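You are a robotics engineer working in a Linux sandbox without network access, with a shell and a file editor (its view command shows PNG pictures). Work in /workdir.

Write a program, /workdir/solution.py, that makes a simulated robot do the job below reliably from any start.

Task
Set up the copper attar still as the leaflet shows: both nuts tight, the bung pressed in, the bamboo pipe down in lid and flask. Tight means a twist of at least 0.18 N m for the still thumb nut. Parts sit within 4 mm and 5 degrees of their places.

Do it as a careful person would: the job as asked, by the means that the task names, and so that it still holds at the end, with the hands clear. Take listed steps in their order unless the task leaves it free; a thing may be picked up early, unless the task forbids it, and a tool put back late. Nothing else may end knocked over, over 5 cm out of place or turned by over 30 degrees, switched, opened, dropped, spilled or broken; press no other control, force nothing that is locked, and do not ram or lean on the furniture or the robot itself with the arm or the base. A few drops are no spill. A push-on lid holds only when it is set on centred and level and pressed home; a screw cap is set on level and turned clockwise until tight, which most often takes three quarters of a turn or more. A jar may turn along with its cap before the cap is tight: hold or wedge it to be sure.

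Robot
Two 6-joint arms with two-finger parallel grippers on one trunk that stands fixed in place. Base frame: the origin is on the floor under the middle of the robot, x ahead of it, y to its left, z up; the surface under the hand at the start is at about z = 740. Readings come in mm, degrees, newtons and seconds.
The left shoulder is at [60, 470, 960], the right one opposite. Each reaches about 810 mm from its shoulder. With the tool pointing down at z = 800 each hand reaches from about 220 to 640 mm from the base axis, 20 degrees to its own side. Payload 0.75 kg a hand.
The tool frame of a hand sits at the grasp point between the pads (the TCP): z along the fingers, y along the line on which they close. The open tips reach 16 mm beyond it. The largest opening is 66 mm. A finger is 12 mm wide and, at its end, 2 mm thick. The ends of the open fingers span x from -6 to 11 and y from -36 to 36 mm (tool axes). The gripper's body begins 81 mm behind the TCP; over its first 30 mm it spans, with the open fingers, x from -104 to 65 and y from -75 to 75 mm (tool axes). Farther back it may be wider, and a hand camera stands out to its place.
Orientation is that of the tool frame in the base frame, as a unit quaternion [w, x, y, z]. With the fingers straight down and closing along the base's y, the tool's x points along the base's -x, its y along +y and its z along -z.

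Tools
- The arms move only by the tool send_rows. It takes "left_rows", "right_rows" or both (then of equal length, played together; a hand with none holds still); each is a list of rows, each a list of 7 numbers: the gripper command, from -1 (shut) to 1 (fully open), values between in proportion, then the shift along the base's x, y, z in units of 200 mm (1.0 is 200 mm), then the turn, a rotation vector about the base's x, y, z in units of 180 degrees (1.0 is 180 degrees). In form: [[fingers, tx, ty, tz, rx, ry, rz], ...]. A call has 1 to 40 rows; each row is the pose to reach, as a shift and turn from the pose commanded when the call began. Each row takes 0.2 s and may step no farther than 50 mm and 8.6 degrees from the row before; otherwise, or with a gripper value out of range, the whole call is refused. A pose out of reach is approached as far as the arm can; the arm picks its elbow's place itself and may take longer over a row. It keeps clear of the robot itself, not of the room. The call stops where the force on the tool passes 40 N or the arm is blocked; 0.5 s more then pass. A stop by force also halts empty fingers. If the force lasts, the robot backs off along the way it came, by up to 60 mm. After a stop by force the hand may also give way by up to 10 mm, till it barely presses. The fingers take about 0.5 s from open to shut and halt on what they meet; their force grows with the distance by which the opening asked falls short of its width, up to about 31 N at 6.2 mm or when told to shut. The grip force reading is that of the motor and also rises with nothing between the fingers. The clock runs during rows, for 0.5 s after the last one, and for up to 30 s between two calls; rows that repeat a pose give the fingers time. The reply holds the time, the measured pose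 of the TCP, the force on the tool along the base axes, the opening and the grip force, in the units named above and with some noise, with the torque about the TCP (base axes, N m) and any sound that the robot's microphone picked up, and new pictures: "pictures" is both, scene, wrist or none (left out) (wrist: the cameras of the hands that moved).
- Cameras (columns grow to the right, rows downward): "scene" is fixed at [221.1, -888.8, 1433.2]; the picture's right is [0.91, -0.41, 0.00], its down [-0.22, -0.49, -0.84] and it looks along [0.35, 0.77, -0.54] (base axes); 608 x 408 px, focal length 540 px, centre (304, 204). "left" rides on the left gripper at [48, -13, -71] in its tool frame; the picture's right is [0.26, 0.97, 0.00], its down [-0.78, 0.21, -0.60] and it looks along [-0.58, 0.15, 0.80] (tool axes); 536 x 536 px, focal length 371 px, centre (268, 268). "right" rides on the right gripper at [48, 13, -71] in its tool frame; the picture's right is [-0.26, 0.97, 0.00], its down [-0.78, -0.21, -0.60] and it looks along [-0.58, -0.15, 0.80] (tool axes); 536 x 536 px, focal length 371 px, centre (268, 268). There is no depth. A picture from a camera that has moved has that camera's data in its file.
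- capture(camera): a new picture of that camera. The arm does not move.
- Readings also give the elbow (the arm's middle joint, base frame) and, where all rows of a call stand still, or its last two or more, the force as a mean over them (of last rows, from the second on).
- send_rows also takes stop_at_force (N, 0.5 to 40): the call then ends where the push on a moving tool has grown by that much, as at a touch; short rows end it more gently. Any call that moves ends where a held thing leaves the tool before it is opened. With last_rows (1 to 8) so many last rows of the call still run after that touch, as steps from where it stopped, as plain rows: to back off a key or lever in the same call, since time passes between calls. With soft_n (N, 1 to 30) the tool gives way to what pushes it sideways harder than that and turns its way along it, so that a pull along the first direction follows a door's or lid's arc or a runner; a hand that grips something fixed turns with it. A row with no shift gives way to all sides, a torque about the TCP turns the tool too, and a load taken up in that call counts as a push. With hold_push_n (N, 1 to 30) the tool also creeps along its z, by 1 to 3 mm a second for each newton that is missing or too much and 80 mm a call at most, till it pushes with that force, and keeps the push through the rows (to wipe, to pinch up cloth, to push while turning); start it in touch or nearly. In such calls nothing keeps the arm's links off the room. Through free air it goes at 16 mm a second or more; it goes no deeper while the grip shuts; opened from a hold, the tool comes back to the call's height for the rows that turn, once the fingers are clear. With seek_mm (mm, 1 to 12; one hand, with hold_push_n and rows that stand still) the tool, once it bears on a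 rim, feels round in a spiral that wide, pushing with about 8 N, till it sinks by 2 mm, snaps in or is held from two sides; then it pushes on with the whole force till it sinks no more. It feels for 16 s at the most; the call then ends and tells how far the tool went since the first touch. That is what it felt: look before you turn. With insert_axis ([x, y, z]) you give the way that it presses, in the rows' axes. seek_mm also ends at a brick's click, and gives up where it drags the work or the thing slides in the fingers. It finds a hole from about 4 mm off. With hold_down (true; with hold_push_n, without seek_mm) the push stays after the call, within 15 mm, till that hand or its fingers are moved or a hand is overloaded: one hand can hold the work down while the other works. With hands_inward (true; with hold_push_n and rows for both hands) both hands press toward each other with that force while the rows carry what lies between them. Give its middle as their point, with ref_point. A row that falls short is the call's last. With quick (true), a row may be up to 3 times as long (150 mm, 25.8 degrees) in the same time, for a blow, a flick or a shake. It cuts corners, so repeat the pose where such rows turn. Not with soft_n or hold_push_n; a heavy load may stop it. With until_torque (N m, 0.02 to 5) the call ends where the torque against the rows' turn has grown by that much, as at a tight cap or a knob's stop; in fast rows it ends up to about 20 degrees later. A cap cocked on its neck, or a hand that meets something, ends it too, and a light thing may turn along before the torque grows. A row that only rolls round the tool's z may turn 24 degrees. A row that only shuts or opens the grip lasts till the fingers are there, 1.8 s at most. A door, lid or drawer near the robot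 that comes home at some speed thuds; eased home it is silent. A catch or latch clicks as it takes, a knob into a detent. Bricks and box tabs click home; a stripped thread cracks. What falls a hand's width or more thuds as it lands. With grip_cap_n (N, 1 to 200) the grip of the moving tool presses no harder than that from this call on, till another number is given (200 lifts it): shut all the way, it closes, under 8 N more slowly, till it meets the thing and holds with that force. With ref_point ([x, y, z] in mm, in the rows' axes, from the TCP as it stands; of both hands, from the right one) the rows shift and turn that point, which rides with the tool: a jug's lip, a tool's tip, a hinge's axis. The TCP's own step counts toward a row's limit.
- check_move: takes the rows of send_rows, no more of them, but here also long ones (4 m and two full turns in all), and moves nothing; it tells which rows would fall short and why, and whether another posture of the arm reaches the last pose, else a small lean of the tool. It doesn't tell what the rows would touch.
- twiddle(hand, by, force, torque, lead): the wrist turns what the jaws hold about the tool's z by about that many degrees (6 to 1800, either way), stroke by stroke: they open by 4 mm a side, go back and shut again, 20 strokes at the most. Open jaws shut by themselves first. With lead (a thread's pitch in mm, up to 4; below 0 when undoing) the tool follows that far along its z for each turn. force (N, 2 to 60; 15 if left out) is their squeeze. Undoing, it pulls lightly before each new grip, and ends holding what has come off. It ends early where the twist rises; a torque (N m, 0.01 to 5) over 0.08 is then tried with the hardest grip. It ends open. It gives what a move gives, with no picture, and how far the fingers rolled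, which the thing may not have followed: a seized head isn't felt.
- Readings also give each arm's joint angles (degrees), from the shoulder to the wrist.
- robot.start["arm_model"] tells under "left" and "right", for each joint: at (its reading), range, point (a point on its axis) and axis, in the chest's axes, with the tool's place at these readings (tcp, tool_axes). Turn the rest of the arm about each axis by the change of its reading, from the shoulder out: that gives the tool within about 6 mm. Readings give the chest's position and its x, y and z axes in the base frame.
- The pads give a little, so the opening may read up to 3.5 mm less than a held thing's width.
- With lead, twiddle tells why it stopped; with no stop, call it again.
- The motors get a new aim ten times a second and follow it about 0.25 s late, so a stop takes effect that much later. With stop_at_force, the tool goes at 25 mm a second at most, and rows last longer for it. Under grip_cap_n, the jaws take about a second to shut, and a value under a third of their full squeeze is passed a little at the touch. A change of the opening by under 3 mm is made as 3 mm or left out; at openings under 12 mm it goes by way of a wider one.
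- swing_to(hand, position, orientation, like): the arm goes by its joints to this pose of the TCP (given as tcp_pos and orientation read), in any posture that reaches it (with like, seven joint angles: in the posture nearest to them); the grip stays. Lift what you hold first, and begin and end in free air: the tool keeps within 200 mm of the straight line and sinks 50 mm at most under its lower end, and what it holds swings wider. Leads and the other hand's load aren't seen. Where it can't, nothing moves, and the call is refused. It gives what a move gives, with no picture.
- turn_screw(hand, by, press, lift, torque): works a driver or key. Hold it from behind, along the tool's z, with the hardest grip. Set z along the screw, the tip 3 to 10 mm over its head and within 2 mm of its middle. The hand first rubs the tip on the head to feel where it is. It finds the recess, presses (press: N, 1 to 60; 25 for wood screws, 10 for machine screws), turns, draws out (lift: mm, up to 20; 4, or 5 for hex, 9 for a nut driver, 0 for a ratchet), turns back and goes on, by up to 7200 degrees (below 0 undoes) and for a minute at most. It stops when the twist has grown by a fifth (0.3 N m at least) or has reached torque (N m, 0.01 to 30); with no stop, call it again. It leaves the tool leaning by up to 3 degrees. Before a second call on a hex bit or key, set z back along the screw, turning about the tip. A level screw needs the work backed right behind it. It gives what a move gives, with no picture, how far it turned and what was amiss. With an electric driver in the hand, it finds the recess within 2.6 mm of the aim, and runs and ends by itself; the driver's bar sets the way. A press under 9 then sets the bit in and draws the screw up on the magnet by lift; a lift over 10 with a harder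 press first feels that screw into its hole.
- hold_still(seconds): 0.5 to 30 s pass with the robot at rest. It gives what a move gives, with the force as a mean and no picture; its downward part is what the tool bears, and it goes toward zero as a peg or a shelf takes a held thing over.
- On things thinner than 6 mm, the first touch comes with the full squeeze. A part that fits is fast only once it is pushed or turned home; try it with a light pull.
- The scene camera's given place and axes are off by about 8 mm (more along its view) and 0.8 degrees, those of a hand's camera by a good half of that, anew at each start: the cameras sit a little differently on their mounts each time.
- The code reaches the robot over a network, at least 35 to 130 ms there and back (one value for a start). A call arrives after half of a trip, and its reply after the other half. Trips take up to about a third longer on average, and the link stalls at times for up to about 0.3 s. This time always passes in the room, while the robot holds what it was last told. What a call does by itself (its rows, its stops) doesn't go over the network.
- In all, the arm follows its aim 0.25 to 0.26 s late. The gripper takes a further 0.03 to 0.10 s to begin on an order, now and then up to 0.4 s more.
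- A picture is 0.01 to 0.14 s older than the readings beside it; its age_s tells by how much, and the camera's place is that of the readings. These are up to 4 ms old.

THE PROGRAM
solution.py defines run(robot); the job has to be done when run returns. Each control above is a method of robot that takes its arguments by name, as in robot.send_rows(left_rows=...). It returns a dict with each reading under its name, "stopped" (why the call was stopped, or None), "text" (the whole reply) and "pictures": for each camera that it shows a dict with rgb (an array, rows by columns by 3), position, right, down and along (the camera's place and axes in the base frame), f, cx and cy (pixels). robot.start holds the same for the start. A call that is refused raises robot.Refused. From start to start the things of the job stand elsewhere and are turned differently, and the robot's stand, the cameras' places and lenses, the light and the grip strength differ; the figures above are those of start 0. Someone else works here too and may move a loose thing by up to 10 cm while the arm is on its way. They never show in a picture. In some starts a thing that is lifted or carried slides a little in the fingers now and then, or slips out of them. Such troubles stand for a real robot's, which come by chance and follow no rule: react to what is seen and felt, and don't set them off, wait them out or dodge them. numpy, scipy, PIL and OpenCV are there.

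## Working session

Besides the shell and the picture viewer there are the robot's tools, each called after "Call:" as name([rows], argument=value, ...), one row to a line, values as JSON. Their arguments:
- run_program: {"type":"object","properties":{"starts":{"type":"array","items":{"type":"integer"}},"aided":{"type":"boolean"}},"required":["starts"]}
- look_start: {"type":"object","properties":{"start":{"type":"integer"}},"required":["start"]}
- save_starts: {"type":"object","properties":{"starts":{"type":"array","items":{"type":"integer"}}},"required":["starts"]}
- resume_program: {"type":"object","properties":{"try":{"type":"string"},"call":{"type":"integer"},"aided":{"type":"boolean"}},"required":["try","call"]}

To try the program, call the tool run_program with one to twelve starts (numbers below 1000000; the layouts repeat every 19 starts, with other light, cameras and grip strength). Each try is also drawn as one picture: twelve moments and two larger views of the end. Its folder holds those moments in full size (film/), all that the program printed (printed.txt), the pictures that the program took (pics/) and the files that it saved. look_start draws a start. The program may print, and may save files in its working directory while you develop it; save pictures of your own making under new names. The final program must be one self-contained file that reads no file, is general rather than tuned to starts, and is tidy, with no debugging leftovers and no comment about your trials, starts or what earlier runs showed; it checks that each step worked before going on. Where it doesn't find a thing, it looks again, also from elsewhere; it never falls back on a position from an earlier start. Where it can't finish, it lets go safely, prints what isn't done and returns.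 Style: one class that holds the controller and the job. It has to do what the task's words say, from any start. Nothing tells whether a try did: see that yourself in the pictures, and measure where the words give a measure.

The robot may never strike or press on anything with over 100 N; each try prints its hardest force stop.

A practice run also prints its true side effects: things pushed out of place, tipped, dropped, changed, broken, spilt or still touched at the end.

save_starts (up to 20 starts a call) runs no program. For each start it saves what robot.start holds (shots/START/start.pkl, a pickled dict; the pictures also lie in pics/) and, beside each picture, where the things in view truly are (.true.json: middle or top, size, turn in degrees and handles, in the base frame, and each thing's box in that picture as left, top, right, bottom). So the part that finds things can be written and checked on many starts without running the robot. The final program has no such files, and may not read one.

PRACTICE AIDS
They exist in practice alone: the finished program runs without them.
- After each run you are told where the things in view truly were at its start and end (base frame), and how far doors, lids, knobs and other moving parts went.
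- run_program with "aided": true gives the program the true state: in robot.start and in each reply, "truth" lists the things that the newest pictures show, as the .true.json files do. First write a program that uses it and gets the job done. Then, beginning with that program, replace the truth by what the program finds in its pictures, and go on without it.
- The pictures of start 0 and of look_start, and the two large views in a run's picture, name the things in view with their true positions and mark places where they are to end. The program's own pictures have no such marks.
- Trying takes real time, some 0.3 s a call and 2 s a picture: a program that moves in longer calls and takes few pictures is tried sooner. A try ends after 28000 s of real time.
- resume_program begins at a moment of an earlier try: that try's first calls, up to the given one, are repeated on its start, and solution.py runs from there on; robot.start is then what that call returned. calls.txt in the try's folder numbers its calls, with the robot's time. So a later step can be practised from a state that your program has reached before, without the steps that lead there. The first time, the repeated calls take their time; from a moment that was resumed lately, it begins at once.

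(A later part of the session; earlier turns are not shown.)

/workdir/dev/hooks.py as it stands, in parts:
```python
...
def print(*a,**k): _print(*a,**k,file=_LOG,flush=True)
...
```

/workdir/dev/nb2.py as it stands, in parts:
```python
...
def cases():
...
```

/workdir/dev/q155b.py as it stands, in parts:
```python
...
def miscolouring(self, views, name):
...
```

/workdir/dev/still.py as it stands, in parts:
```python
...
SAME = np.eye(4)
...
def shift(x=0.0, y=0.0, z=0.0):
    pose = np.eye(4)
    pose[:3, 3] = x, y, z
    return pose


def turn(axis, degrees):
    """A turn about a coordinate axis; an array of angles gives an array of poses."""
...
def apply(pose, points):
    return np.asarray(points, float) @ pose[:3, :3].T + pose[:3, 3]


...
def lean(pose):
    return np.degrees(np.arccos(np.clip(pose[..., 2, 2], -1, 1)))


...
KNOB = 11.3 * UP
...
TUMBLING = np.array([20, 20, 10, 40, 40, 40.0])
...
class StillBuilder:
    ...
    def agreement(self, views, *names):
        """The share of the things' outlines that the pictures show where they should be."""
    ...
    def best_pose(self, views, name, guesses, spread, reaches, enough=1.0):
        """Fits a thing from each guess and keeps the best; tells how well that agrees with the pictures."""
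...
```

```bash
cd /workdir; cat src/b_parts.py; cat dev/hooks.py dev/x_all.py dev/build.sh
```

```text
# ---------------------------------------------------------------- the parts

COPPER, WOOD, YELLOW, PINK, BLUE, PALE, GREY, ANY = (1 << bit for bit in range(8))
UNSEEN, STEEL = 0, PALE | GREY
EDGE_STEP = 1.5
THIN = 4.0


def spaced(extent):
    """Fractions that put points along an edge of this extent."""
    count = max(1, int(extent / EDGE_STEP))
    return (np.arange(count)[:, None] + 0.5) / count


def edge_rows(points, tangent, face_a, face_b):
    return np.stack(np.broadcast_arrays(points, tangent, face_a, face_b), axis=1)


def turned(colour, profile, at=SAME):
    """A body of revolution; its (r, z) profile runs out along the bottom and up the outside."""
    starts = np.array(profile, float)
    ends = np.roll(starts, -1, axis=0)
    along, extent = unit(ends - starts), length(ends - starts)
    faces = np.c_[along[:, 1], -along[:, 0]]
    edges, flanks = [], []
    for i, (radius, height) in enumerate(starts):
        under_thin_plate = faces[i - 1, 1] < -0.9 and faces[i, 0] > 0.99 and extent[i] < THIN
        if radius > 0 and not under_thin_plate:
            angle = 2 * np.pi * spaced(2 * np.pi * radius)
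            out = np.c_[np.cos(angle), np.sin(angle), 0 * angle]
            sides = (out * face[0] + UP * face[1] for face in faces[[i - 1, i]])
            edges.append(edge_rows(out * radius + UP * height, np.cross(UP, out), *sides))
        if faces[i, 0] > 0.05:
            points = starts[i] + spaced(extent[i]) * (ends[i] - starts[i])
            flanks += [np.r_[point, faces[i]] for point in points]
    walls = [(a, b) for a, b in zip(starts, ends) if a[0] + b[0] > 0]
    return Record(colour=colour, at=at, edges=np.vstack(edges), flanks=np.array(flanks), walls=walls)


def tube(colour, inner, outer, bottom, top, at=SAME):
    return turned(colour, [(inner, bottom), (outer, bottom), (outer, top), (inner, top)], at)


def block(colour, x, y, z, at=SAME):
    bounds, axes, edges = np.sort(np.array([x, y, z], float)), np.eye(3), []
    size = bounds[:, 1] - bounds[:, 0]
    for axis, i, j in itertools.product(range(3), (0, 1), (0, 1)):
        u, v = (axis + 1) % 3, (axis + 2) % 3
        points = bounds[:, 0] + size * (spaced(size[axis]) * axes[axis] + i * axes[u] + j * axes[v])
        if size[Z] >= THIN or points[0, Z] > bounds[Z, 1] - 0.01:
            edges.append(edge_rows(points, axes[axis], axes[u] * (2 * i - 1), axes[v] * (2 * j - 1)))
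    return Record(colour=colour, at=at, edges=np.vstack(edges), walls=None, bounds=bounds)


def solid(period, *pieces):
    """A part made of pieces; it looks the same after a turn by period (0: any turn)."""
    edges = np.vstack([p.edges @ p.at[:3, :3].T + np.outer([1, 0, 0, 0], p.at[:3, 3]) for p in pieces])
    colours = np.concatenate([np.full(len(p.edges), p.colour, np.uint8) for p in pieces])
    points = edges[:, 0]
    middle = (points.min(axis=0) + points.max(axis=0)) / 2
    return Record(period=period, pieces=pieces, edges=edges, colours=colours, points=points,
                  sharp=(edges[:, 2] * edges[:, 3]).sum(axis=1) < 0.65,
                  middle=middle, radius=length(points - middle).max())


def cane(start, end, cut_off=False):
    """A length of bamboo between two (x, z) points, with round ends unless its start is cut off."""
    run = np.subtract(end, start)
    cap = np.array([(0, -8), (4, -6.9), (6.9, -4), (8, 0)])
    profile = np.vstack([[(0, 0), (8, 0)] if cut_off else cap, cap[::-1] * (1, -1) + (0, length(run))])
    return turned(YELLOW, profile, shift(start[0], 0, start[1]) @ turn(Y, np.degrees(np.arctan2(*run))))


PLATE, FIRE_X, TUB_X, STUD_Y, LEG_X = 14.0, -85.0, 90.0, 73.0, 87.5
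BOTH = (1, -1)
SHAPES = dict(
    stove=solid(
        360, block(ANY, (-170, 170), (-85, 85), (0, 14)),
        turned(COPPER, [(63.8, 14), (76, 14), (76, 93), (73.8, 95), (65.2, 95), (63.5, 93)], shift(FIRE_X)),
        tube(ANY, 24, 27.5, 14, 19.3, shift(FIRE_X)), tube(COPPER, 53.8, 59.8, 14, 20.7, shift(TUB_X))),
    leaflet=solid(
        360, block(PALE, (-210, 210), (0, 299), (-2, 0), shift(0, -96, 1) @ turn(X, 62))),
    pot=solid(
        180, turned(COPPER, [(0, 0), (36, 0), (48.6, 8.8), (56.8, 21), (59.4, 38), (58.3, 54), (54.3, 69.6),
                             (48.4, 83), (48.4, 90), (62, 90), (62, 93.2), (48.7, 93.2), (48.9, 99.6),
                             (46, 99.6), (46, 82), (55, 54), (54, 21), (33, 3), (0, 3)]),
        *(tube(STEEL, 0, 3, 93.2, 121, shift(y=s * STUD_Y)) for s in BOTH),
        *(block(YELLOW, (-11, 11), (61 * s, 84 * s), (90, 93.2)) for s in BOTH),
        *(block(YELLOW | WOOD | COPPER, (-10, 10), (58 * s, 82 * s), (29.1, 33)) for s in BOTH)),
    lid=solid(
        180, turned(COPPER, [(10.5, 0), (62, 0), (62, 3), (46.8, 3), (41, 12.9), (27, 24.6), (13, 29.2),
                             (13, 52), (10.5, 52)]),
        *(block(YELLOW, (-11, 11), (61 * s, 85.5 * s), (0, 3)) for s in BOTH),
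        *(tube(YELLOW, 0, 4, 2.9, 3.05, shift(y=s * STUD_Y)) for s in BOTH)),
    tub=solid(0, turned(BLUE, [(0, 0), (51.4, 0), (60, 64), (56.7, 64), (48.7, 4), (30, 4), (30, 10.5),
                               (27, 10.5), (27, 4), (0, 4)])),
    flask=solid(0, turned(COPPER, [(0, 0), (24.2, 0), (24.5, 9.3), (35.1, 21), (40.7, 36.3), (41, 49.7),
                                   (35.4, 66.8), (14.7, 87.6), (14.7, 120.8), (16.5, 122), (16.7, 125.2),
                                   (11.5, 125.2), (11.5, 20), (0, 20)])),
    basket=solid(
        0, tube(YELLOW | WOOD | PINK, 37.6, 40, 0, 42), tube(YELLOW | WOOD, 6.1, 9.5, 0, 60),
        tube(PINK, 9.5, 37.6, 33, 36)),
    ring=solid(0, turned(PALE, [(52.5, 0), (58.7, 0), (61, 2.3), (61, 5.7), (58.7, 8), (52.5, 8),
                                (50.2, 5.7), (50.2, 2.3)])),
    rack=solid(
        360, block(WOOD, (-110, 110), (-25, 25), (0, 10)),
        block(WOOD, (-18, 18), (-18, 18), (10, 84), shift(-LEG_X)),
        block(WOOD, (-18, 18), (-18, 18), (10, 27.5), shift(LEG_X))),
    pipe=solid(
        360, cane((-LEG_X, 56), (-LEG_X, 98), True), cane((-LEG_X, 98), (-77.5, 106.1)),
        cane((-77.5, 106.1), (80, 77)), cane((80, 77), (LEG_X, 68)), cane((LEG_X, 0), (LEG_X, 68), True)),
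    sieve=solid(
        0, tube(UNSEEN, 0, 30, 0, 18), tube(STEEL, 0, 42.2, 18, 20.3),
        turned(STEEL, [(0, 20.3), (4.8, 20.3), (4.8, 85), (2.3, 91), (0, 91)])),
    holder=solid(
        180, block(WOOD, (-50, 50), (-22, 22), (0, 12)),
        *(tube(ANY, 0, 2, 12, 20, shift(28 * s)) for s in BOTH)),
    burner=solid(
        0, turned(YELLOW, [(0, 0), (21.5, 0), (22, 16.6), (8.8, 20.8), (8.8, 29.5), (0, 29.5)]),
        tube(ANY, 0, 3.1, 29.5, 34)),
    bung=solid(0, turned(WOOD, [(8.8, 0), (10.8, 0), (11.4, 12), (17, 12), (17, 24), (10.6, 24), (8.8, 21.3)])),
    nut=solid(0, turned(YELLOW, [(2.9, 0), (6.2, 0), (6.2, 6.6), (12.4, 6.6), (12.4, 16), (2.9, 16)])))


def shape_of(name):
    return SHAPES[name.split()[0]]


def resting(shape, attitude):
    """The pose in which a part with this attitude touches a level surface, with its middle over the origin."""
    return shift(*-apply(attitude, shape.middle)[:2], -apply(attitude, shape.points)[:, Z].min()) @ attitude


def tipped_attitudes(shape):
    """The ways in which a part can lie on the table when it doesn't stand upright."""
    hull = cv2.convexHull(shape.points[:, 1:].astype(np.float32))
    corners = cv2.approxPolyDP(hull, shape.radius / 20, True)[:, 0]
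    attitudes = []
    for side in np.roll(corners, -1, axis=0) - corners:
        angle = np.degrees(np.arctan2(side[1], side[0])) % 360
        if length(side) > 0.6 * shape.radius and 20 < angle < (340 if shape.period == 360 else 190):
            headings = turn(Z, [0] if shape.period == 360 else [0, 180] if shape.period else np.arange(0, 360, 15))
            attitudes += list(headings @ resting(shape, turn(X, -angle)))
    return attitudes


def wall_distances(walls, origin, ray):
    """For each wall of a turned piece, how far the rays go till they cross it (nan: never)."""
    rr, ro, oo = ((a[:, :2] * b[:, :2]).sum(axis=1) for a, b in ((ray, ray), (ray, origin), (origin, origin)))
    for (r0, z0), (r1, z1) in walls:
        if z0 == z1:
            way = (z0 - origin[:, Z]) / ray[:, Z]
            square = oo + 2 * way * ro + way * way * rr
            yield np.where((square - r0 * r0) * (square - r1 * r1) < 0, way, np.nan)
            continue
        slope = (r1 - r0) / (z1 - z0)
        radius, growth = r0 + slope * (origin[:, Z] - z0), slope * ray[:, Z]
        a, b, c = rr - growth ** 2, ro - radius * growth, oo - radius ** 2
        root = np.sqrt(b * b - a * c)
        for way in ((-b - root) / a, (-b + root) / a):
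            height = origin[:, Z] + way * ray[:, Z]
            yield np.where((height - z0) * (height - z1) < 0, way, np.nan)


def first_hit(thing, origins, rays, skin=0.4):
    """How far unit rays go till they meet a thing."""
    ways = np.full(len(origins), np.inf)
    to_middle = apply(thing.pose, thing.shape.middle) - origins
    ahead = np.maximum((to_middle * rays).sum(axis=1), 0)
    near = np.flatnonzero(length(to_middle) ** 2 - ahead ** 2 < thing.shape.radius ** 2)
    for piece in thing.shape.pieces if len(near) else ():
        frame = thing.pose @ piece.at
        origin, ray = (origins[near] - frame[:3, 3]) @ frame[:3, :3], rays[near] @ frame[:3, :3]
        with np.errstate(all="ignore"):
            if piece.walls:
                hits = np.array(list(wall_distances(piece.walls, origin, ray)))
            else:
                slabs = (piece.bounds.T[:, None] - origin) / ray
                hits = np.array([slabs.min(axis=0).max(axis=1), slabs.max(axis=0).min(axis=1)])
                hits[:, ~(hits[0] < hits[1])] = np.nan
            ways[near] = np.minimum(ways[near], np.where(hits > skin, hits, np.inf).min(axis=0))
    return ways


def outline(shape, eye):
    """The edges that show from an eye: points, tangents, outward directions, colours, silhouette flags."""
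    points, tangents, face_a, face_b = shape.edges.transpose(1, 0, 2)
    front_a, front_b = ((face * (eye - points)).sum(axis=1) > 0 for face in (face_a, face_b))
    rim = front_a != front_b
    keep = (rim | (shape.sharp & front_a)) & (shape.colours != UNSEEN)
    found = [(points[keep], tangents[keep], (face_a + face_b)[keep], shape.colours[keep], rim[keep])]
    for piece, side in itertools.product(shape.pieces, BOTH):
        if not piece.walls or piece.colour == UNSEEN:
            continue
        local = apply(inverse(piece.at), eye)
        r, z, out_r, out_z = piece.flanks.T
        cosine = (r + out_z * (z - local[Z]) / out_r) / max(length(local[:2]), 1e-6)
        keep = abs(cosine) < 0.97
        angle = np.arctan2(local[Y], local[X]) + side * np.arccos(np.clip(cosine, -1, 1))
        radial = np.c_[np.cos(angle), np.sin(angle)]
        at, along, out = (np.c_[radial * a[:, None], b][keep] @ piece.at[:3, :3].T
                          for a, b in ((r, z), (-out_z, out_r), (out_r, out_z)))
        found.append((at + piece.at[:3, 3], along, out,
                      np.full(len(at), piece.colour, np.uint8), np.ones(len(at), bool)))
    return [np.concatenate(column) for column in zip(*found)]



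# ---- dev hooks
import time as _t, pickle as _pk
DEBUG=True
np.set_printoptions(suppress=True,linewidth=200)
_N={'clay stove':'stove','spirit burner':'burner','still pot':'pot','steam sieve':'sieve','petal basket':'basket','sealing ring':'ring','still lid':'lid','cooling tub':'tub','receiver flask':'flask','bamboo pipe':'pipe','still thumb nut':'nut','cork bung':'bung','nut holder':'holder','pipe holder':'rack','leaflet':'leaflet'}
def _f(a,n=1): return '('+','.join('%.*f'%(n,x) for x in a)+')'
_LOG=open('dev.txt','w')
_print=print
def print(*a,**k): _print(*a,**k,file=_LOG,flush=True)
def _state(b): return dict(arms=[dict(vars(a)) for a in b.arms],things={n:t.pose for n,t in b.things.items()},rest={k:v for k,v in vars(b).items() if k not in('arms','things','robot','reply')})
def save(b,tag):
    _pk.dump(_state(b),open('state_%s.pkl'%tag,'wb'));print('\n== saved',tag,'call',b.robot.n,'t=%d'%b.reply['time_s'],'cpu %d'%_t.process_time())
def restore(b,f):
    s=_pk.load(open(f,'rb'))
    for a,d in zip(b.arms,s['arms']): vars(a).update(d);a.body=body_points(a.side)
    for n,p in s['things'].items(): b.suppose(n,p)
    vars(b).update(s['rest'])
    for t in b.threads.values(): vars(t).setdefault('excess',0.0)
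    if not b.outlying.any(): b.outlying=distance_from([Record(shape=shape_of(n),pose=p) for n,p in _pk.load(open(f[:f.rindex('/')]+'/state_insta_burner.pkl','rb'))['things'].items() if n!='leaflet'])
def _wrap(name,show):
    f=getattr(StillBuilder,name)
    def g(self,*a,**k):
        try: r=f(self,*a,**k)
        except RuntimeError:
            if name in('confirm','measure'): _snap(self,'FAIL '+name,2)
            raise
        show(self,r,*a,**k);return r
    setattr(StillBuilder,name,g)
_last={}
_V=open('views.pkl','wb')
def _snap(b,tag,n=1):
    s=_state(b);s['rest'].pop('outlying');s['rest'].pop('ground',0)
    for a in s['arms']: a.pop('window');a.pop('body')
    _pk.dump((tag,b.robot.n,s,[(c,v.arm.name,v.joints,v.gap,v.lens,[x.pose for x in v.blinds]) for c,v in _last['v'][-n:]]),_V);_V.flush()
_wrap('photograph',lambda b,r,*a:_last.update(v=(_last.get('v',[])+[(b.robot.n,r)])[-4:]))
_wrap('agreement',lambda b,r,*a:_last.update(s=r))
_wrap('plan',lambda b,r,n,*a,**k:print(' plan',n,r.arm.name,'cost %.1f'%r.cost,'tilt %.0f'%lean(r.grasp@DOWN),'w',r.hold.width,'at',_f(b.things[n].pose[:3,3],0),'lean %.0f'%lean(b.things[n].pose),'' if r.spot is None else 'via'+_f(r.spot[:2,3],0)) or _last.update(g=r.grasp))
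_wrap('confirm',lambda b,r,a,n:print('  confirm#%d %.2f'%(b.robot.n,_last['s']),end='') or _snap(b,'confirm '+n))
_wrap('pick',lambda b,r,n,p:print('  gap',b.reading(p.arm,'finger_gap')))
_P=shift(3,0,13)
_wrap('measure',lambda b,r,a,*k,**kw:print('  hold#%d'%(b.robot.n),_f(difference(inverse(_P)@a.in_hand@_last.get('g',inverse(a.in_hand))@_P,SAME))) or _snap(b,'hold '+a.held,2))
_wrap('inspect',lambda b,r,n,*a:print('  inspect#%d %.2f'%(b.robot.n,_last['s']),r) or _snap(b,'inspect '+n,3))
def _sound(b,r,*a,**k):
    for k,v in b.reply.items():
        if 'sound' in k or 'heard' in k: print('  SOUND#%d'%b.robot.n,v)
_wrap('send',_sound)
def _tr(b,arm,*what):
    r=b.robot.capture(camera=arm.name);t=r.get('truth')
    if not t: return
    t=t['things'] if isinstance(t,dict) else t
    print('  truth',[(x['name'].split()[-1],_f(x['centre'],0),x.get('yaw'),x.get('tilt')) for x in t if any(w in x['name'] for w in what or('pot','thumb')) and 'holder' not in x['name']])
_wrap('see_pot',lambda b,r:_snap(b,'see_pot',2))
_persist=StillBuilder.persist
_skip=[None]
def _p(b,step,name):
    tag=step.__name__[:5]+'_'+name
    if _skip[0] and _skip[0]!=tag: return True
    _skip[0]=None
    save(b,tag);r=_persist(b,step,name)
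    if name=='parts': print({n:_f(t.pose[:3,3],0) for n,t in b.things.items() if n in NUTS},[n for n in SHAPES if n not in b.things])
    return r
StillBuilder.persist=_p
_wrap('find',lambda b,r,v,n,**k:k and print('  find',n,r,_f(b.things[n].pose[:3,3]) if r else '','lean %d'%lean(b.things[n].pose) if r else ''))
_wrap('look_closely',lambda b,r,n:print('  close#%d'%b.robot.n,n,r,'%.2f'%_last['s']) or _snap(b,'close '+n,2))
def resume(robot,d,tag,state=None):
    b=StillBuilder(Logged(robot));restore(b,'/workdir/runs/%s/state_%s.pkl'%(d,state or tag));_skip[0]=tag;return b
def _rep(b,tag):
    views=[b.photograph(a) for a in b.arms if not a.parked]
    for names in (['lid'],['flask','bung'],['pipe']): b.refit(views,names,IN_SEAT)
    s=inverse(b.things['stove'].pose);P=s@b.things['pipe'].pose
    print('\n',tag,'spout',_f(apply(s@b.things['lid'].pose,[0,0,50])),'foot',_f(b.on_stove('flask')),'bung',_f(b.on_stove('bung')),'short',_f(apply(P,[-LEG_X,0,56])),'long',_f(apply(P,[LEG_X,0,0])),'rot',_f(rotation_vector(P)))
def run(robot):
    b=StillBuilder(Logged(robot));b.run()
#!/bin/bash
# concatenates the sources; with an argument, solution.py becomes a dev wrapper round that experiment
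cd /workdir; cat src/*.py > dev/still.py
if [ -n "$1" ]; then (cat dev/still.py; echo; echo "import sys; sys.path.insert(0,'/workdir/dev'); from logw import Logged"; cat dev/hooks.py dev/$1) > solution.py; else grep -v "^ *DEBUG and " dev/still.py > solution.py; fi
python3 -m py_compile solution.py; wc -l solution.py
```

```bash
cd /workdir; cat src/c_pictures.py; cat dev/off.py
```

```text
# ---------------------------------------------------------------- pictures

# Cross-sections of a finger: z, then its extent in x and, from the pad outward, in y.
FINGER = ((16, -2, 8, 0, 2), (-20, -14.7, 15.4, 3.5, 17.7), (-34, -19.6, 23, 4.9, 27), (-50, -24, 23, 6.5, 32))
FINGER_EDGES = (((7.93, 1.96, 16), (0.206, 0.435, -1), np.arange(2, 30, 1.0)),
                ((-1.92, 0, 16), (-0.352, 0.098, -1), np.arange(2, 48, 1.5)),
                ((-1.92, 0, 16), (1, 0, 0), np.arange(1.5, 9, 1.0)))
# The map of the table on which things are searched for.
VOTE_CELL, VOTE_PAD = 4.0, 70
VOTE_CORNER, VOTE_CELLS = np.array([140.0, -720.0]), (200, 360)


def camera_pose(picture):
    pose = shift(*picture["position"])
    axes = np.c_[picture["right"], picture["down"], picture["along"]]
    pose[:3, :3] = Rotation.from_matrix(axes).as_matrix()
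    return pose


def project(lens, points):
    return points[..., :2] / np.maximum(points[..., 2:], 1) * lens[0] + lens[1:]


def edge_normals(lens, points, tangents):
    along = unit(project(lens, points + 0.1 * tangents) - project(lens, points))
    return np.c_[-along[:, 1], along[:, 0]]


def sample(image, pixels, mode=cv2.INTER_NEAREST):
    return cv2.remap(image, pixels.astype(np.float32), None, mode)


def table_grey(samples):
    """The table's colour under a camera's cast, from samples of which most show it."""
    tints = unit(samples.astype(float))
    grey = np.median(samples, axis=0)
    for _ in range(3):
        apart = length(tints - unit(grey))
        grey = np.median(samples[apart <= np.median(apart)], axis=0)
    return grey


def colour_flags(rgb, grey):
    """The colour names that fit each pixel, with the table's grey as the reference."""
    balanced = (rgb / grey).astype(np.float32)
    balanced = np.where(rgb > 247, balanced.max(axis=2, keepdims=True), balanced)  # overexposed channels
    hue, saturation, value = cv2.split(cv2.cvtColor(cv2.GaussianBlur(balanced, (0, 0), 0.8), cv2.COLOR_RGB2HSV))
    flags = np.full(hue.shape, ANY, np.uint8)
    for flag, low, high, least in ((COPPER, 4, 28, 0.35), (WOOD, 24, 38, 0.28), (YELLOW, 35, 62, 0.28),
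                                   (PINK, -45, 4, 0.25), (BLUE, 190, 240, 0.35)):
        flags[((hue - low) % 360 < high - low) & (saturation > least) & (value > 0.22)] |= flag
    flags[(saturation < 0.22) & (value > 1.25)] |= PALE
    flags[(saturation < 0.22) & (value <= 1.25)] |= GREY
    flags[(rgb[..., 0] > 247) & (rgb[..., 1] > 235)] |= YELLOW  # brass glints white
    return flags


def with_reflections(colours):
    """Brass and steel take on the colour of the copper and clay beside them; copper mirrors anything at its rim."""
    shiny = colours & (YELLOW | PALE) > 0
    return np.select([colours == COPPER, shiny], [colours | ANY, colours | WOOD | COPPER], colours)


def telling(colours):
    """Those of the colours that stand out from the table."""
    return colours - (colours & GREY)


def edge_distances(view, colours):
    """For eight directions, how far each pixel is from an edge that faces that way beside these colours."""
    dx, dy = (cv2.Sobel(view.image, cv2.CV_32F, *order) for order in ((1, 0), (0, 1)))
    edges = cv2.Canny(dx.astype(np.int16), dy.astype(np.int16), 14, 28, L2gradient=True) > 0
    edges &= cv2.dilate(view.flags & with_reflections(colours), np.ones((5, 5), np.uint8)) > 0
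    doubled = np.arctan2(2 * (dx * dy).sum(axis=2), (dx * dx - dy * dy).sum(axis=2))
    return np.array([cv2.distanceTransform(np.uint8(~edges | (np.cos(doubled - k * np.pi / 4) < 0.75)), cv2.DIST_L2, 3)
                     for k in range(8)])


def find_edges(image, pixels, normals, reach, least, flags=None, colours=None):
    """Along each normal, the offset of the likeliest edge, and whether there is one."""
    steps = np.arange(-reach - 3, reach + 3.01, 0.5)
    lines = pixels[:, None] + normals[:, None] * steps[:, None]
    aside = 1.5 * np.c_[normals[:, 1], -normals[:, 0]][:, None]
    profile = sum(sample(image, lines + k * aside, cv2.INTER_LINEAR) for k in (-1, 0, 1)) / 3
    slope = length(profile[:, 6:-4] - profile[:, 4:-6])
    before, here, after, steps = slope[:, :-2], slope[:, 1:-1], slope[:, 2:], steps[6:-6]
    peak = (here >= before) & (here > after) & (here > least)
    if flags is not None:
        tinted = (sample(flags, lines) & with_reflections(colours)[:, None]) > 0
        peak &= tinted[:, 2:-10] | tinted[:, 10:-2]
    score = peak * np.minimum(here, 40) ** 0.7 * np.exp(-0.5 * (steps / (0.55 * reach)) ** 2)
    best = np.arange(len(score)), score.argmax(axis=1)
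    between = (before - after)[best] / np.minimum((before - 2 * here + after)[best], -1e-6)
    return np.where(peak[best], steps[best[1]] + between / 4, 0), peak[best]


def contrast(inside, outside, colours):
    """+1 where a colour ends at an outline, -1 where it begins, 0 where that can't be seen."""
    known = (inside > 0) & (outside > 0)
    return (((inside & colours) > 0).astype(np.int8) - ((outside & colours) > 0)) * known


def best_shift(flags, seen, reach):
    """The shift in the picture that lays a silhouette on its colours, and how well it lies."""
    use = np.flatnonzero(seen.rim & (seen.colours != ANY))
    if len(use) < 8:
        return np.zeros(2), 0.0
    use = use[::1 + len(use) // 70]
    steps = np.linspace(-reach, reach, 1 + 2 * min(int(reach), 18))
    shifts = np.stack(np.meshgrid(steps, steps), axis=-1).reshape(-1, 2)
    pixels, score = seen.pixels[use, None] + shifts, 0
    for width in (2, 3 + reach / 15):
        across = width * seen.normals[use, None]
        sides = sample(flags, pixels - across), sample(flags, pixels + across)
        score = score + contrast(*sides, telling(seen.colours[use, None])).mean(axis=0) / 2
    return shifts[score.argmax()], score.max()


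def colour_layer(views, cameras, colour, height):
    """A padded map of a level plane: in what share of the pictures each spot shows a colour."""
    corner = VOTE_CORNER - VOTE_CELL * VOTE_PAD
    plane = np.array([[0, VOTE_CELL, corner[X]], [VOTE_CELL, 0, corner[Y]], [0, 0, height], [0, 0, 1]])
    rows, columns = np.add(VOTE_CELLS, 2 * VOTE_PAD)
    votes, voters = np.zeros((2, rows, columns), np.uint8)
    for view, camera in zip(views, cameras):
        focal, across, down = view.lens
        warp = np.array([[focal, 0, across], [0, focal, down], [0, 0, 1]]) @ camera[:3] @ plane
        flags = cv2.warpPerspective(view.flags, warp, (columns, rows), flags=cv2.WARP_INVERSE_MAP)
        flags *= warp[2, 0] * np.arange(columns) > -warp[2, 1] * np.arange(rows)[:, None] - warp[2, 2]
        votes += (flags & colour) > 0
        voters += flags > 0
    return votes / (voters + np.float32(0.7))


def plan_marks(shape, pose):
    """Along a thing's silhouette from above: colour, height, and the map cells just in and outside."""
    points, _, outward, colours, rim = outline(shape, apply(inverse(pose), UP * 5000))
    points, outward = apply(pose, points), unit((outward @ pose[:3, :3].T)[:, :2])
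    use = np.flatnonzero(rim & (colours != ANY))
    use = use[::1 + len(use) // 150]
    beside = np.c_[points[use, :2] + 3 * outward[use], np.full(len(use), -50)]
    upward = np.broadcast_to(-PLUMB, beside.shape)
    coloured = Record(**{**vars(shape), "pieces": [piece for piece in shape.pieces if piece.colour != ANY]})
    use = use[np.isinf(first_hit(Record(shape=coloured, pose=pose), beside, upward))]
    inside, outside = (np.round((points[use, :2] + way * outward[use]) / VOTE_CELL).astype(int) + VOTE_PAD
                       for way in (-3, 6))
    return list(zip(telling(colours[use]), np.round(points[use, Z] / 8) * 8, inside, outside))


def robust_step(slopes, offsets, weights, state, tolerance):
    """A least-squares step that ignores stray offsets and keeps the state near zero."""
    step = np.zeros(len(state))
    for width in (4 * tolerance, 2 * tolerance, tolerance, tolerance):
        weighted = slopes.T * (weights / (1 + ((offsets - slopes @ step) / width) ** 2))
        step = np.linalg.solve(weighted @ slopes + np.eye(len(state)), weighted @ offsets - state)
    return step


def finger_mask(mount, view):
    mask = np.zeros(view.rgb.shape[:2], np.uint8)
    for side, sections in itertools.product(BOTH, zip(FINGER, FINGER[1:])):
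        corners = [(x, side * (y + view.gap / 2), z) for z, x0, x1, y0, y1 in sections
                   for x in (x0, x1) for y in (y0, y1)]
        pixels = project(view.lens, apply(inverse(mount), corners))
        cv2.fillConvexPoly(mask, cv2.convexHull(pixels.round().astype(np.int32)), 1)
    return cv2.dilate(mask, np.ones((11, 11), np.uint8)) > 0


def fit_mount(views, nominal):
    """Where a camera sits on its hand, from the fingers' edges; also the share of edges that fit."""
    lens, error = views[0].lens, np.zeros(6)

    def from_tool(six):
        return inverse(nominal @ motion(six))

    def misfit(six, points, targets, normals):
        across = ((project(lens, apply(from_tool(six), points)) - targets) * normals).sum(axis=1)
        return np.r_[across, six[:3] / 4, six[3:] / 0.4]

    for reach in (70, 40, 20, 10, 5, 3):
        matches, tried = [], 0
        for view in views:
            image = np.maximum(view.rgb, 60 if reach > 3 else 0).astype(np.float32)
            image = np.pad(cv2.GaussianBlur(image, (0, 0), 0.7), ((80, 80), (80, 80), (0, 0)), "edge")
            for side, (start, along, steps) in itertools.product(BOTH, FINGER_EDGES):
                points = (start + np.outer(steps, along) + (0, view.gap / 2, 0)) * (1, side, 1)
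                local = apply(from_tool(error), points)
                pixels, normals = project(lens, local), edge_normals(lens, local, local[1] - local[0])
                offsets, found = find_edges(image, pixels + 80, normals, reach, 25)
                inside = (pixels > 2).all(axis=1) & (pixels < len(view.rgb) - 3).all(axis=1)
                matches.append([a[found & inside] for a in (points, pixels + normals * offsets[:, None], normals)])
                tried += inside.sum()
        matches = [np.vstack(column) for column in zip(*matches)]
        result = least_squares(misfit, error, loss="soft_l1", f_scale=max(0.5, reach / 8), args=matches)
        error = result.x
    return nominal @ motion(error), (abs(result.fun[:-6]) < 0.7).sum() / tried


"""offline helpers: rebuild a StillBuilder and its views from a log"""
import sys,time,pickle,os,glob
from still import *
import still;still.DEBUG=True
from logw import load
from mont import mont
NAMES={'clay stove':'stove','spirit burner':'burner','still pot':'pot','steam sieve':'sieve','petal basket':'basket','sealing ring':'ring','still lid':'lid','cooling tub':'tub','receiver flask':'flask','bamboo pipe':'pipe','still thumb nut':'nut','cork bung':'bung','nut holder':'holder','pipe holder':'rack','leaflet':'leaflet'}
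def things_of(r):
    t=r.get('truth') or [];return t['things'] if isinstance(t,dict) else t
def survey_of(d,n=20):
    L=load(d);b=StillBuilder(Record(start=L[0][3]));views=[];wall={'left':[],'right':[]};tr={}
    for _,name,kw,r in L:
        for x in things_of(r):
            if x['name'] in NAMES: tr[NAMES[x['name']],tuple(np.round(np.array(x['centre'])/5))]=x
        if name=='capture':
            b.robot=Record(capture=lambda **k:r);arm=b.arms[kw['camera']=='right'];v=b.photograph(arm)
            (wall[arm.name] if lean(b.tool(arm))<133 and b.tool(arm)[2,3]>1060 else views).append(v)
            if len(views)==n: break
        elif 'left_tcp_pos' in r: b.reply=r
    for arm in b.arms: arm.mount,q=fit_mount(wall[arm.name][:3],arm.mount);arm.q=q
    return b,views,[(k[0],x) for k,x in tr.items()]
def err(b,name,tr):
    t=b.things[name];m=apply(t.pose,[0,0,t.shape.middle[2]]);c=[x for k,x in tr if k==name.split()[0]]
    if not c: return name+'?'
    x=min(c,key=lambda x:length(m-x['centre']));p=t.shape.period
    return '%s(%.1f,%.1f%s)'%(name,*(m-x['centre'])[:2],',%.1f'%((heading(t.pose)-x['yaw']+p/2)%p-p/2) if p else ',z%.1f,t%d/%d'%(m[2]-x['centre'][2],lean(t.pose),x['tilt']) if 'nut' in name or lean(t.pose)>3 else '')
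def draw(b,v,sc=1.5,names=None):
    im=cv2.resize(v.rgb[...,::-1],None,fx=sc,fy=sc,interpolation=cv2.INTER_CUBIC)
    for n in names or b.things:
        s,o,w=b.match(v,n,4)
        for (x,y),ok,rim in zip((s.pixels+.5)*sc-.5,(w>0)&(abs(o)<.8+.5*s.scale),s.rim): cv2.circle(im,(int(x*8),int(y*8)),6,((0,255,0) if rim else (255,255,0)) if ok else (255,0,255),-1,16,3)
    return im
def closeups(items,name,per=4,size=440,dots=True,also=()):
    "items: (b,view); the nearest well-seen views of a part, from different sides"
    c=[]
    for b,v in items:
        for n in b.things:
            if n.split()[0]!=name: continue
            t=b.things[n];C=b.camera(v);P=apply(inverse(C)@t.pose,t.shape.points);uv=project(v.lens,P);ok=sample(v.flags,uv[:,None])[:,0]>0;e=apply(inverse(t.pose),C[:3,3])-t.shape.middle
            if not t.shape.period: e=np.array([length(e[:2]),0,e[2]])
            c.append((ok.mean()**4/length(e),unit(e),b,v,uv,n))
    c.sort(key=lambda a:-a[0]);ch=[];ims=[]
    for a in c:
        if all(a[1]@x[1]<.97 for x in ch) and len(ch)<per: ch.append(a)
    for _,_,b,v,uv,n in ch:
        uv=uv.clip(0,535);m=(uv.max(0)+uv.min(0))/2;sc=size/np.ptp(uv,axis=0).max()/1.2
        A=np.array([[-sc,0,size/2+sc*m[0]],[0,-sc,size/2+sc*m[1]]]);im=cv2.warpAffine(v.rgb[...,::-1],A,(size,size),flags=cv2.INTER_CUBIC)
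        for k in (n,*also):
            s=b.edges_in(v,k)
            for (x,y),rim in zip(s.pixels@A[:,:2].T+A[:,2],s.rim): dots and cv2.circle(im,(int(x*8),int(y*8)),6,(0,255,0) if rim else (255,255,0),-1,16,3)
        ims.append(im)
    return ims
```

```bash
cd /workdir/dev; cat > nb3.py <<'E'
from nb2 import *
import still; still.DEBUG=False
def attitudes(b,views,name,step,tilts=(47,95)):
    tips = [SAME, turn(Y, 180)] + [turn(Z, yaw) @ turn(Y, tilt) for tilt in tilts for yaw in range(0, 360, step)]
    knob = apply(b.things[name].pose, KNOB);R=[];P0=b.things[name].pose
    for tip in tips:
        s=b.best_pose(views,name,[shift(*knob) @ tip @ shift(*-KNOB)],TUMBLING,(12,7,5,3))
        R.append((s,b.things[name].pose,miscolouring(b,views,name)))
    b.things[name].pose=P0
    return sorted(R,key=lambda r:-r[0])
def distinct(R,n=3):
    out=[]
    for r in R:
        if all(r[1][:3,2]@o[1][:3,2]<np.cos(np.radians(20)) for o in out): out.append(r)
    return out[:n]
if __name__=='__main__':
  for tag,b,name,V in cases():
    P=b.things[name].pose;a=b.agreement(V[:2],name)
    if lean(P)>5 or a<.82 or '155' in tag:
        for vs in (V[:2],V[:3]) if len(V)>2 else (V,):
            t=time.time();R=attitudes(b,vs,name,20)
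            print(tag,len(vs),np.round(P[:3,2],2),' | '.join('%.2f m%.2f off%3d'%(s,m,np.degrees(np.arccos(np.clip(Q[:3,2]@P[:3,2],-1,1))))+(' '+str(np.round(Q[:3,2],2)) if '155' in tag else '') for s,Q,m in distinct(R)),'%.0fs'%(time.time()-t),flush=True)
E
timeout 570 python3 nb3.py
```

```text
049_start41#412 2 [ 0.22  0.97 -0.02] 0.93 m0.08 off  2 | 0.74 m0.09 off 46 | 0.69 m0.15 off 60 2s
049_start41#412 3 [ 0.22  0.97 -0.02] 0.96 m0.07 off  0 | 0.77 m0.10 off 46 | 0.76 m0.09 off 47 3s
049_start54#254 2 [-0.71  0.21  0.67] 0.94 m0.09 off  4 | 0.65 m0.18 off 56 | 0.65 m0.19 off115 2s
049_start54#254 3 [-0.71  0.21  0.67] 0.95 m0.10 off  4 | 0.69 m0.27 off 44 | 0.68 m0.20 off 53 3s
049_start55#394 2 [0. 0. 1.] 0.79 m0.30 off  2 | 0.64 m0.33 off 47 | 0.64 m0.42 off 46 3s
049_start55#394 3 [0. 0. 1.] 0.77 m0.49 off  3 | 0.61 m0.51 off 46 | 0.59 m0.51 off 48 5s
052_start103#515 2 [-0.02  0.02 -1.  ] 0.83 m0.07 off  0 | 0.50 m0.09 off179 | 0.49 m0.10 off133 2s
052_start103#515 3 [-0.02  0.02 -1.  ] 0.83 m0.08 off  0 | 0.44 m0.11 off178 | 0.43 m0.08 off133 3s
052_start103#550 2 [-0.48 -0.88 -0.01] 0.86 m0.09 off  0 | 0.66 m0.15 off 45 | 0.58 m0.20 off 47 2s
052_start103#550 3 [-0.48 -0.88 -0.01] 0.83 m0.10 off  2 | 0.60 m0.20 off 45 | 0.55 m0.27 off177 3s
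052_start110#384 2 [-0.69  0.18  0.7 ] 0.94 m0.07 off  1 | 0.74 m0.23 off 42 | 0.72 m0.14 off 94 2s
052_start110#384 3 [-0.69  0.18  0.7 ] 0.93 m0.09 off  1 | 0.72 m0.25 off 51 | 0.71 m0.19 off 44 3s
052_start72#587 2 [-0.66  0.16  0.73] 0.80 m0.14 off  9 | 0.63 m0.25 off 51 | 0.60 m0.20 off124 2s
052_start72#587 3 [-0.66  0.16  0.73] 0.79 m0.14 off  9 | 0.65 m0.23 off 53 | 0.62 m0.19 off 40 3s
052_start96#282 2 [-0.    0.79  0.62] 0.88 m0.11 off  0 | 0.74 m0.16 off 48 | 0.73 m0.14 off 43 2s
052_start96#282 3 [-0.    0.79  0.62] 0.91 m0.10 off  2 | 0.74 m0.12 off 45 | 0.72 m0.13 off 44 4s
053_start110#403 2 [-0.7   0.2   0.69] 0.93 m0.06 off  0 | 0.74 m0.21 off 45 | 0.71 m0.13 off 59 2s
053_start110#403 3 [-0.7   0.2   0.69] 0.92 m0.09 off  0 | 0.69 m0.25 off 49 | 0.68 m0.19 off 47 3s
053_start110#606 2 [0. 0. 1.] 0.71 m0.40 off105 | 0.71 m0.21 off  1 | 0.62 m0.23 off 90 3s
053_start110#606 3 [0. 0. 1.] 0.71 m0.19 off 17 | 0.66 m0.21 off 35 | 0.64 m0.30 off 41 4s
053_start111#275 2 [-0.72  0.31  0.62] 0.90 m0.17 off  2 | 0.57 m0.35 off 83 | 0.54 m0.26 off 48 2s
053_start111#275 3 [-0.72  0.31  0.62] 0.84 m0.18 off  0 | 0.58 m0.25 off 41 | 0.56 m0.31 off 41 3s
053_start114#367 2 [0. 0. 1.] 0.82 m0.12 off  3 | 0.69 m0.28 off 50 | 0.68 m0.25 off 95 2s
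053_start114#367 3 [0. 0. 1.] 0.84 m0.11 off  1 | 0.72 m0.20 off 46 | 0.69 m0.24 off 36 3s
053_start117#363 2 [ 0.22  0.98 -0.02] 0.94 m0.08 off  0 | 0.71 m0.11 off 44 | 0.70 m0.20 off131 2s
053_start117#363 3 [ 0.22  0.98 -0.02] 0.93 m0.07 off  0 | 0.77 m0.11 off 45 | 0.72 m0.13 off177 3s
053_start117#414 2 [-0.07  0.76  0.64] 0.38 m0.09 off 50 | 0.36 m0.09 off 65 | 0.36 m0.09 off 12 4s
053_start117#414 3 [-0.07  0.76  0.64] 0.37 m0.17 off114 | 0.37 m0.12 off 45 | 0.35 m0.11 off 85 6s
053_start117#428 2 [-0.07  0.78  0.62] 0.53 m0.00 off 57 | 0.39 m0.00 off 55 | 0.37 m0.00 off 79 4s
053_start117#428 3 [-0.07  0.78  0.62] 0.38 m0.00 off 50 | 0.34 m0.00 off 49 | 0.34 m0.00 off 96 6s
053_start117#451 2 [-0.24  0.8   0.55] 0.36 m0.06 off135 | 0.36 m0.09 off 76 | 0.35 m0.07 off 96 5s
053_start117#451 3 [-0.24  0.8   0.55] 0.44 m0.05 off118 | 0.42 m0.05 off103 | 0.30 m0.05 off 90 7s
053_start120#369 2 [0. 0. 1.] 0.80 m0.46 off  0 | 0.65 m0.44 off 53 | 0.64 m0.57 off 45 3s
053_start120#369 3 [0. 0. 1.] 0.84 m0.36 off  1 | 0.69 m0.34 off 40 | 0.68 m0.37 off 39 4s
053_start72#383 2 [-0.7   0.21  0.68] 0.90 m0.10 off  0 | 0.68 m0.21 off 51 | 0.63 m0.38 off 49 2s
053_start72#383 3 [-0.7   0.21  0.68] 0.87 m0.12 off  1 | 0.64 m0.19 off 41 | 0.64 m0.31 off 47 3s
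055_start117#382 2 [ 0.23  0.97 -0.02] 0.92 m0.09 off  0 | 0.73 m0.23 off 48 | 0.72 m0.13 off 45 2s
055_start117#382 3 [ 0.23  0.97 -0.02] 0.94 m0.08 off  0 | 0.76 m0.11 off 47 | 0.75 m0.12 off 47 3s
056_start121#394 2 [0. 0. 1.] 0.78 m0.39 off  3 | 0.62 m0.45 off 40 | 0.61 m0.48 off103 3s
056_start121#394 3 [0. 0. 1.] 0.80 m0.28 off  4 | 0.68 m0.29 off 53 | 0.67 m0.46 off 52 4s
056_start122#452 2 [0. 0. 1.] 0.79 m0.36 off  2 | 0.64 m0.39 off 45 | 0.63 m0.33 off 47 2s
056_start122#452 3 [0. 0. 1.] 0.85 m0.28 off  3 | 0.67 m0.30 off 39 | 0.66 m0.32 off 48 3s
056_start128#435 2 [0. 0. 1.] 0.79 m0.38 off  1 | 0.65 m0.32 off 47 | 0.65 m0.31 off 49 2s
056_start128#435 3 [0. 0. 1.] 0.86 m0.28 off  0 | 0.68 m0.24 off 48 | 0.67 m0.34 off 47 3s
056_start129#432 2 [-0.71  0.2   0.68] 0.92 m0.09 off  0 | 0.65 m0.18 off106 | 0.64 m0.46 off 48 2s
056_start129#432 3 [-0.71  0.2   0.68] 0.91 m0.09 off  1 | 0.68 m0.33 off 49 | 0.62 m0.18 off 45 3s
057_start155 2 [0.21 0.98 0.01] 0.81 m0.10 off  5 [ 0.29  0.96 -0.03] | 0.78 m0.18 off177 [-0.24 -0.97 -0.04] | 0.76 m0.12 off136 [ 0.03 -0.75  0.66] 2s
057_start155 3 [0.21 0.98 0.01] 0.81 m0.10 off  2 [ 0.24  0.97 -0.01] | 0.76 m0.20 off177 [-0.24 -0.97 -0.03] | 0.72 m0.12 off136 [ 0.03 -0.75  0.66] 3s
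```

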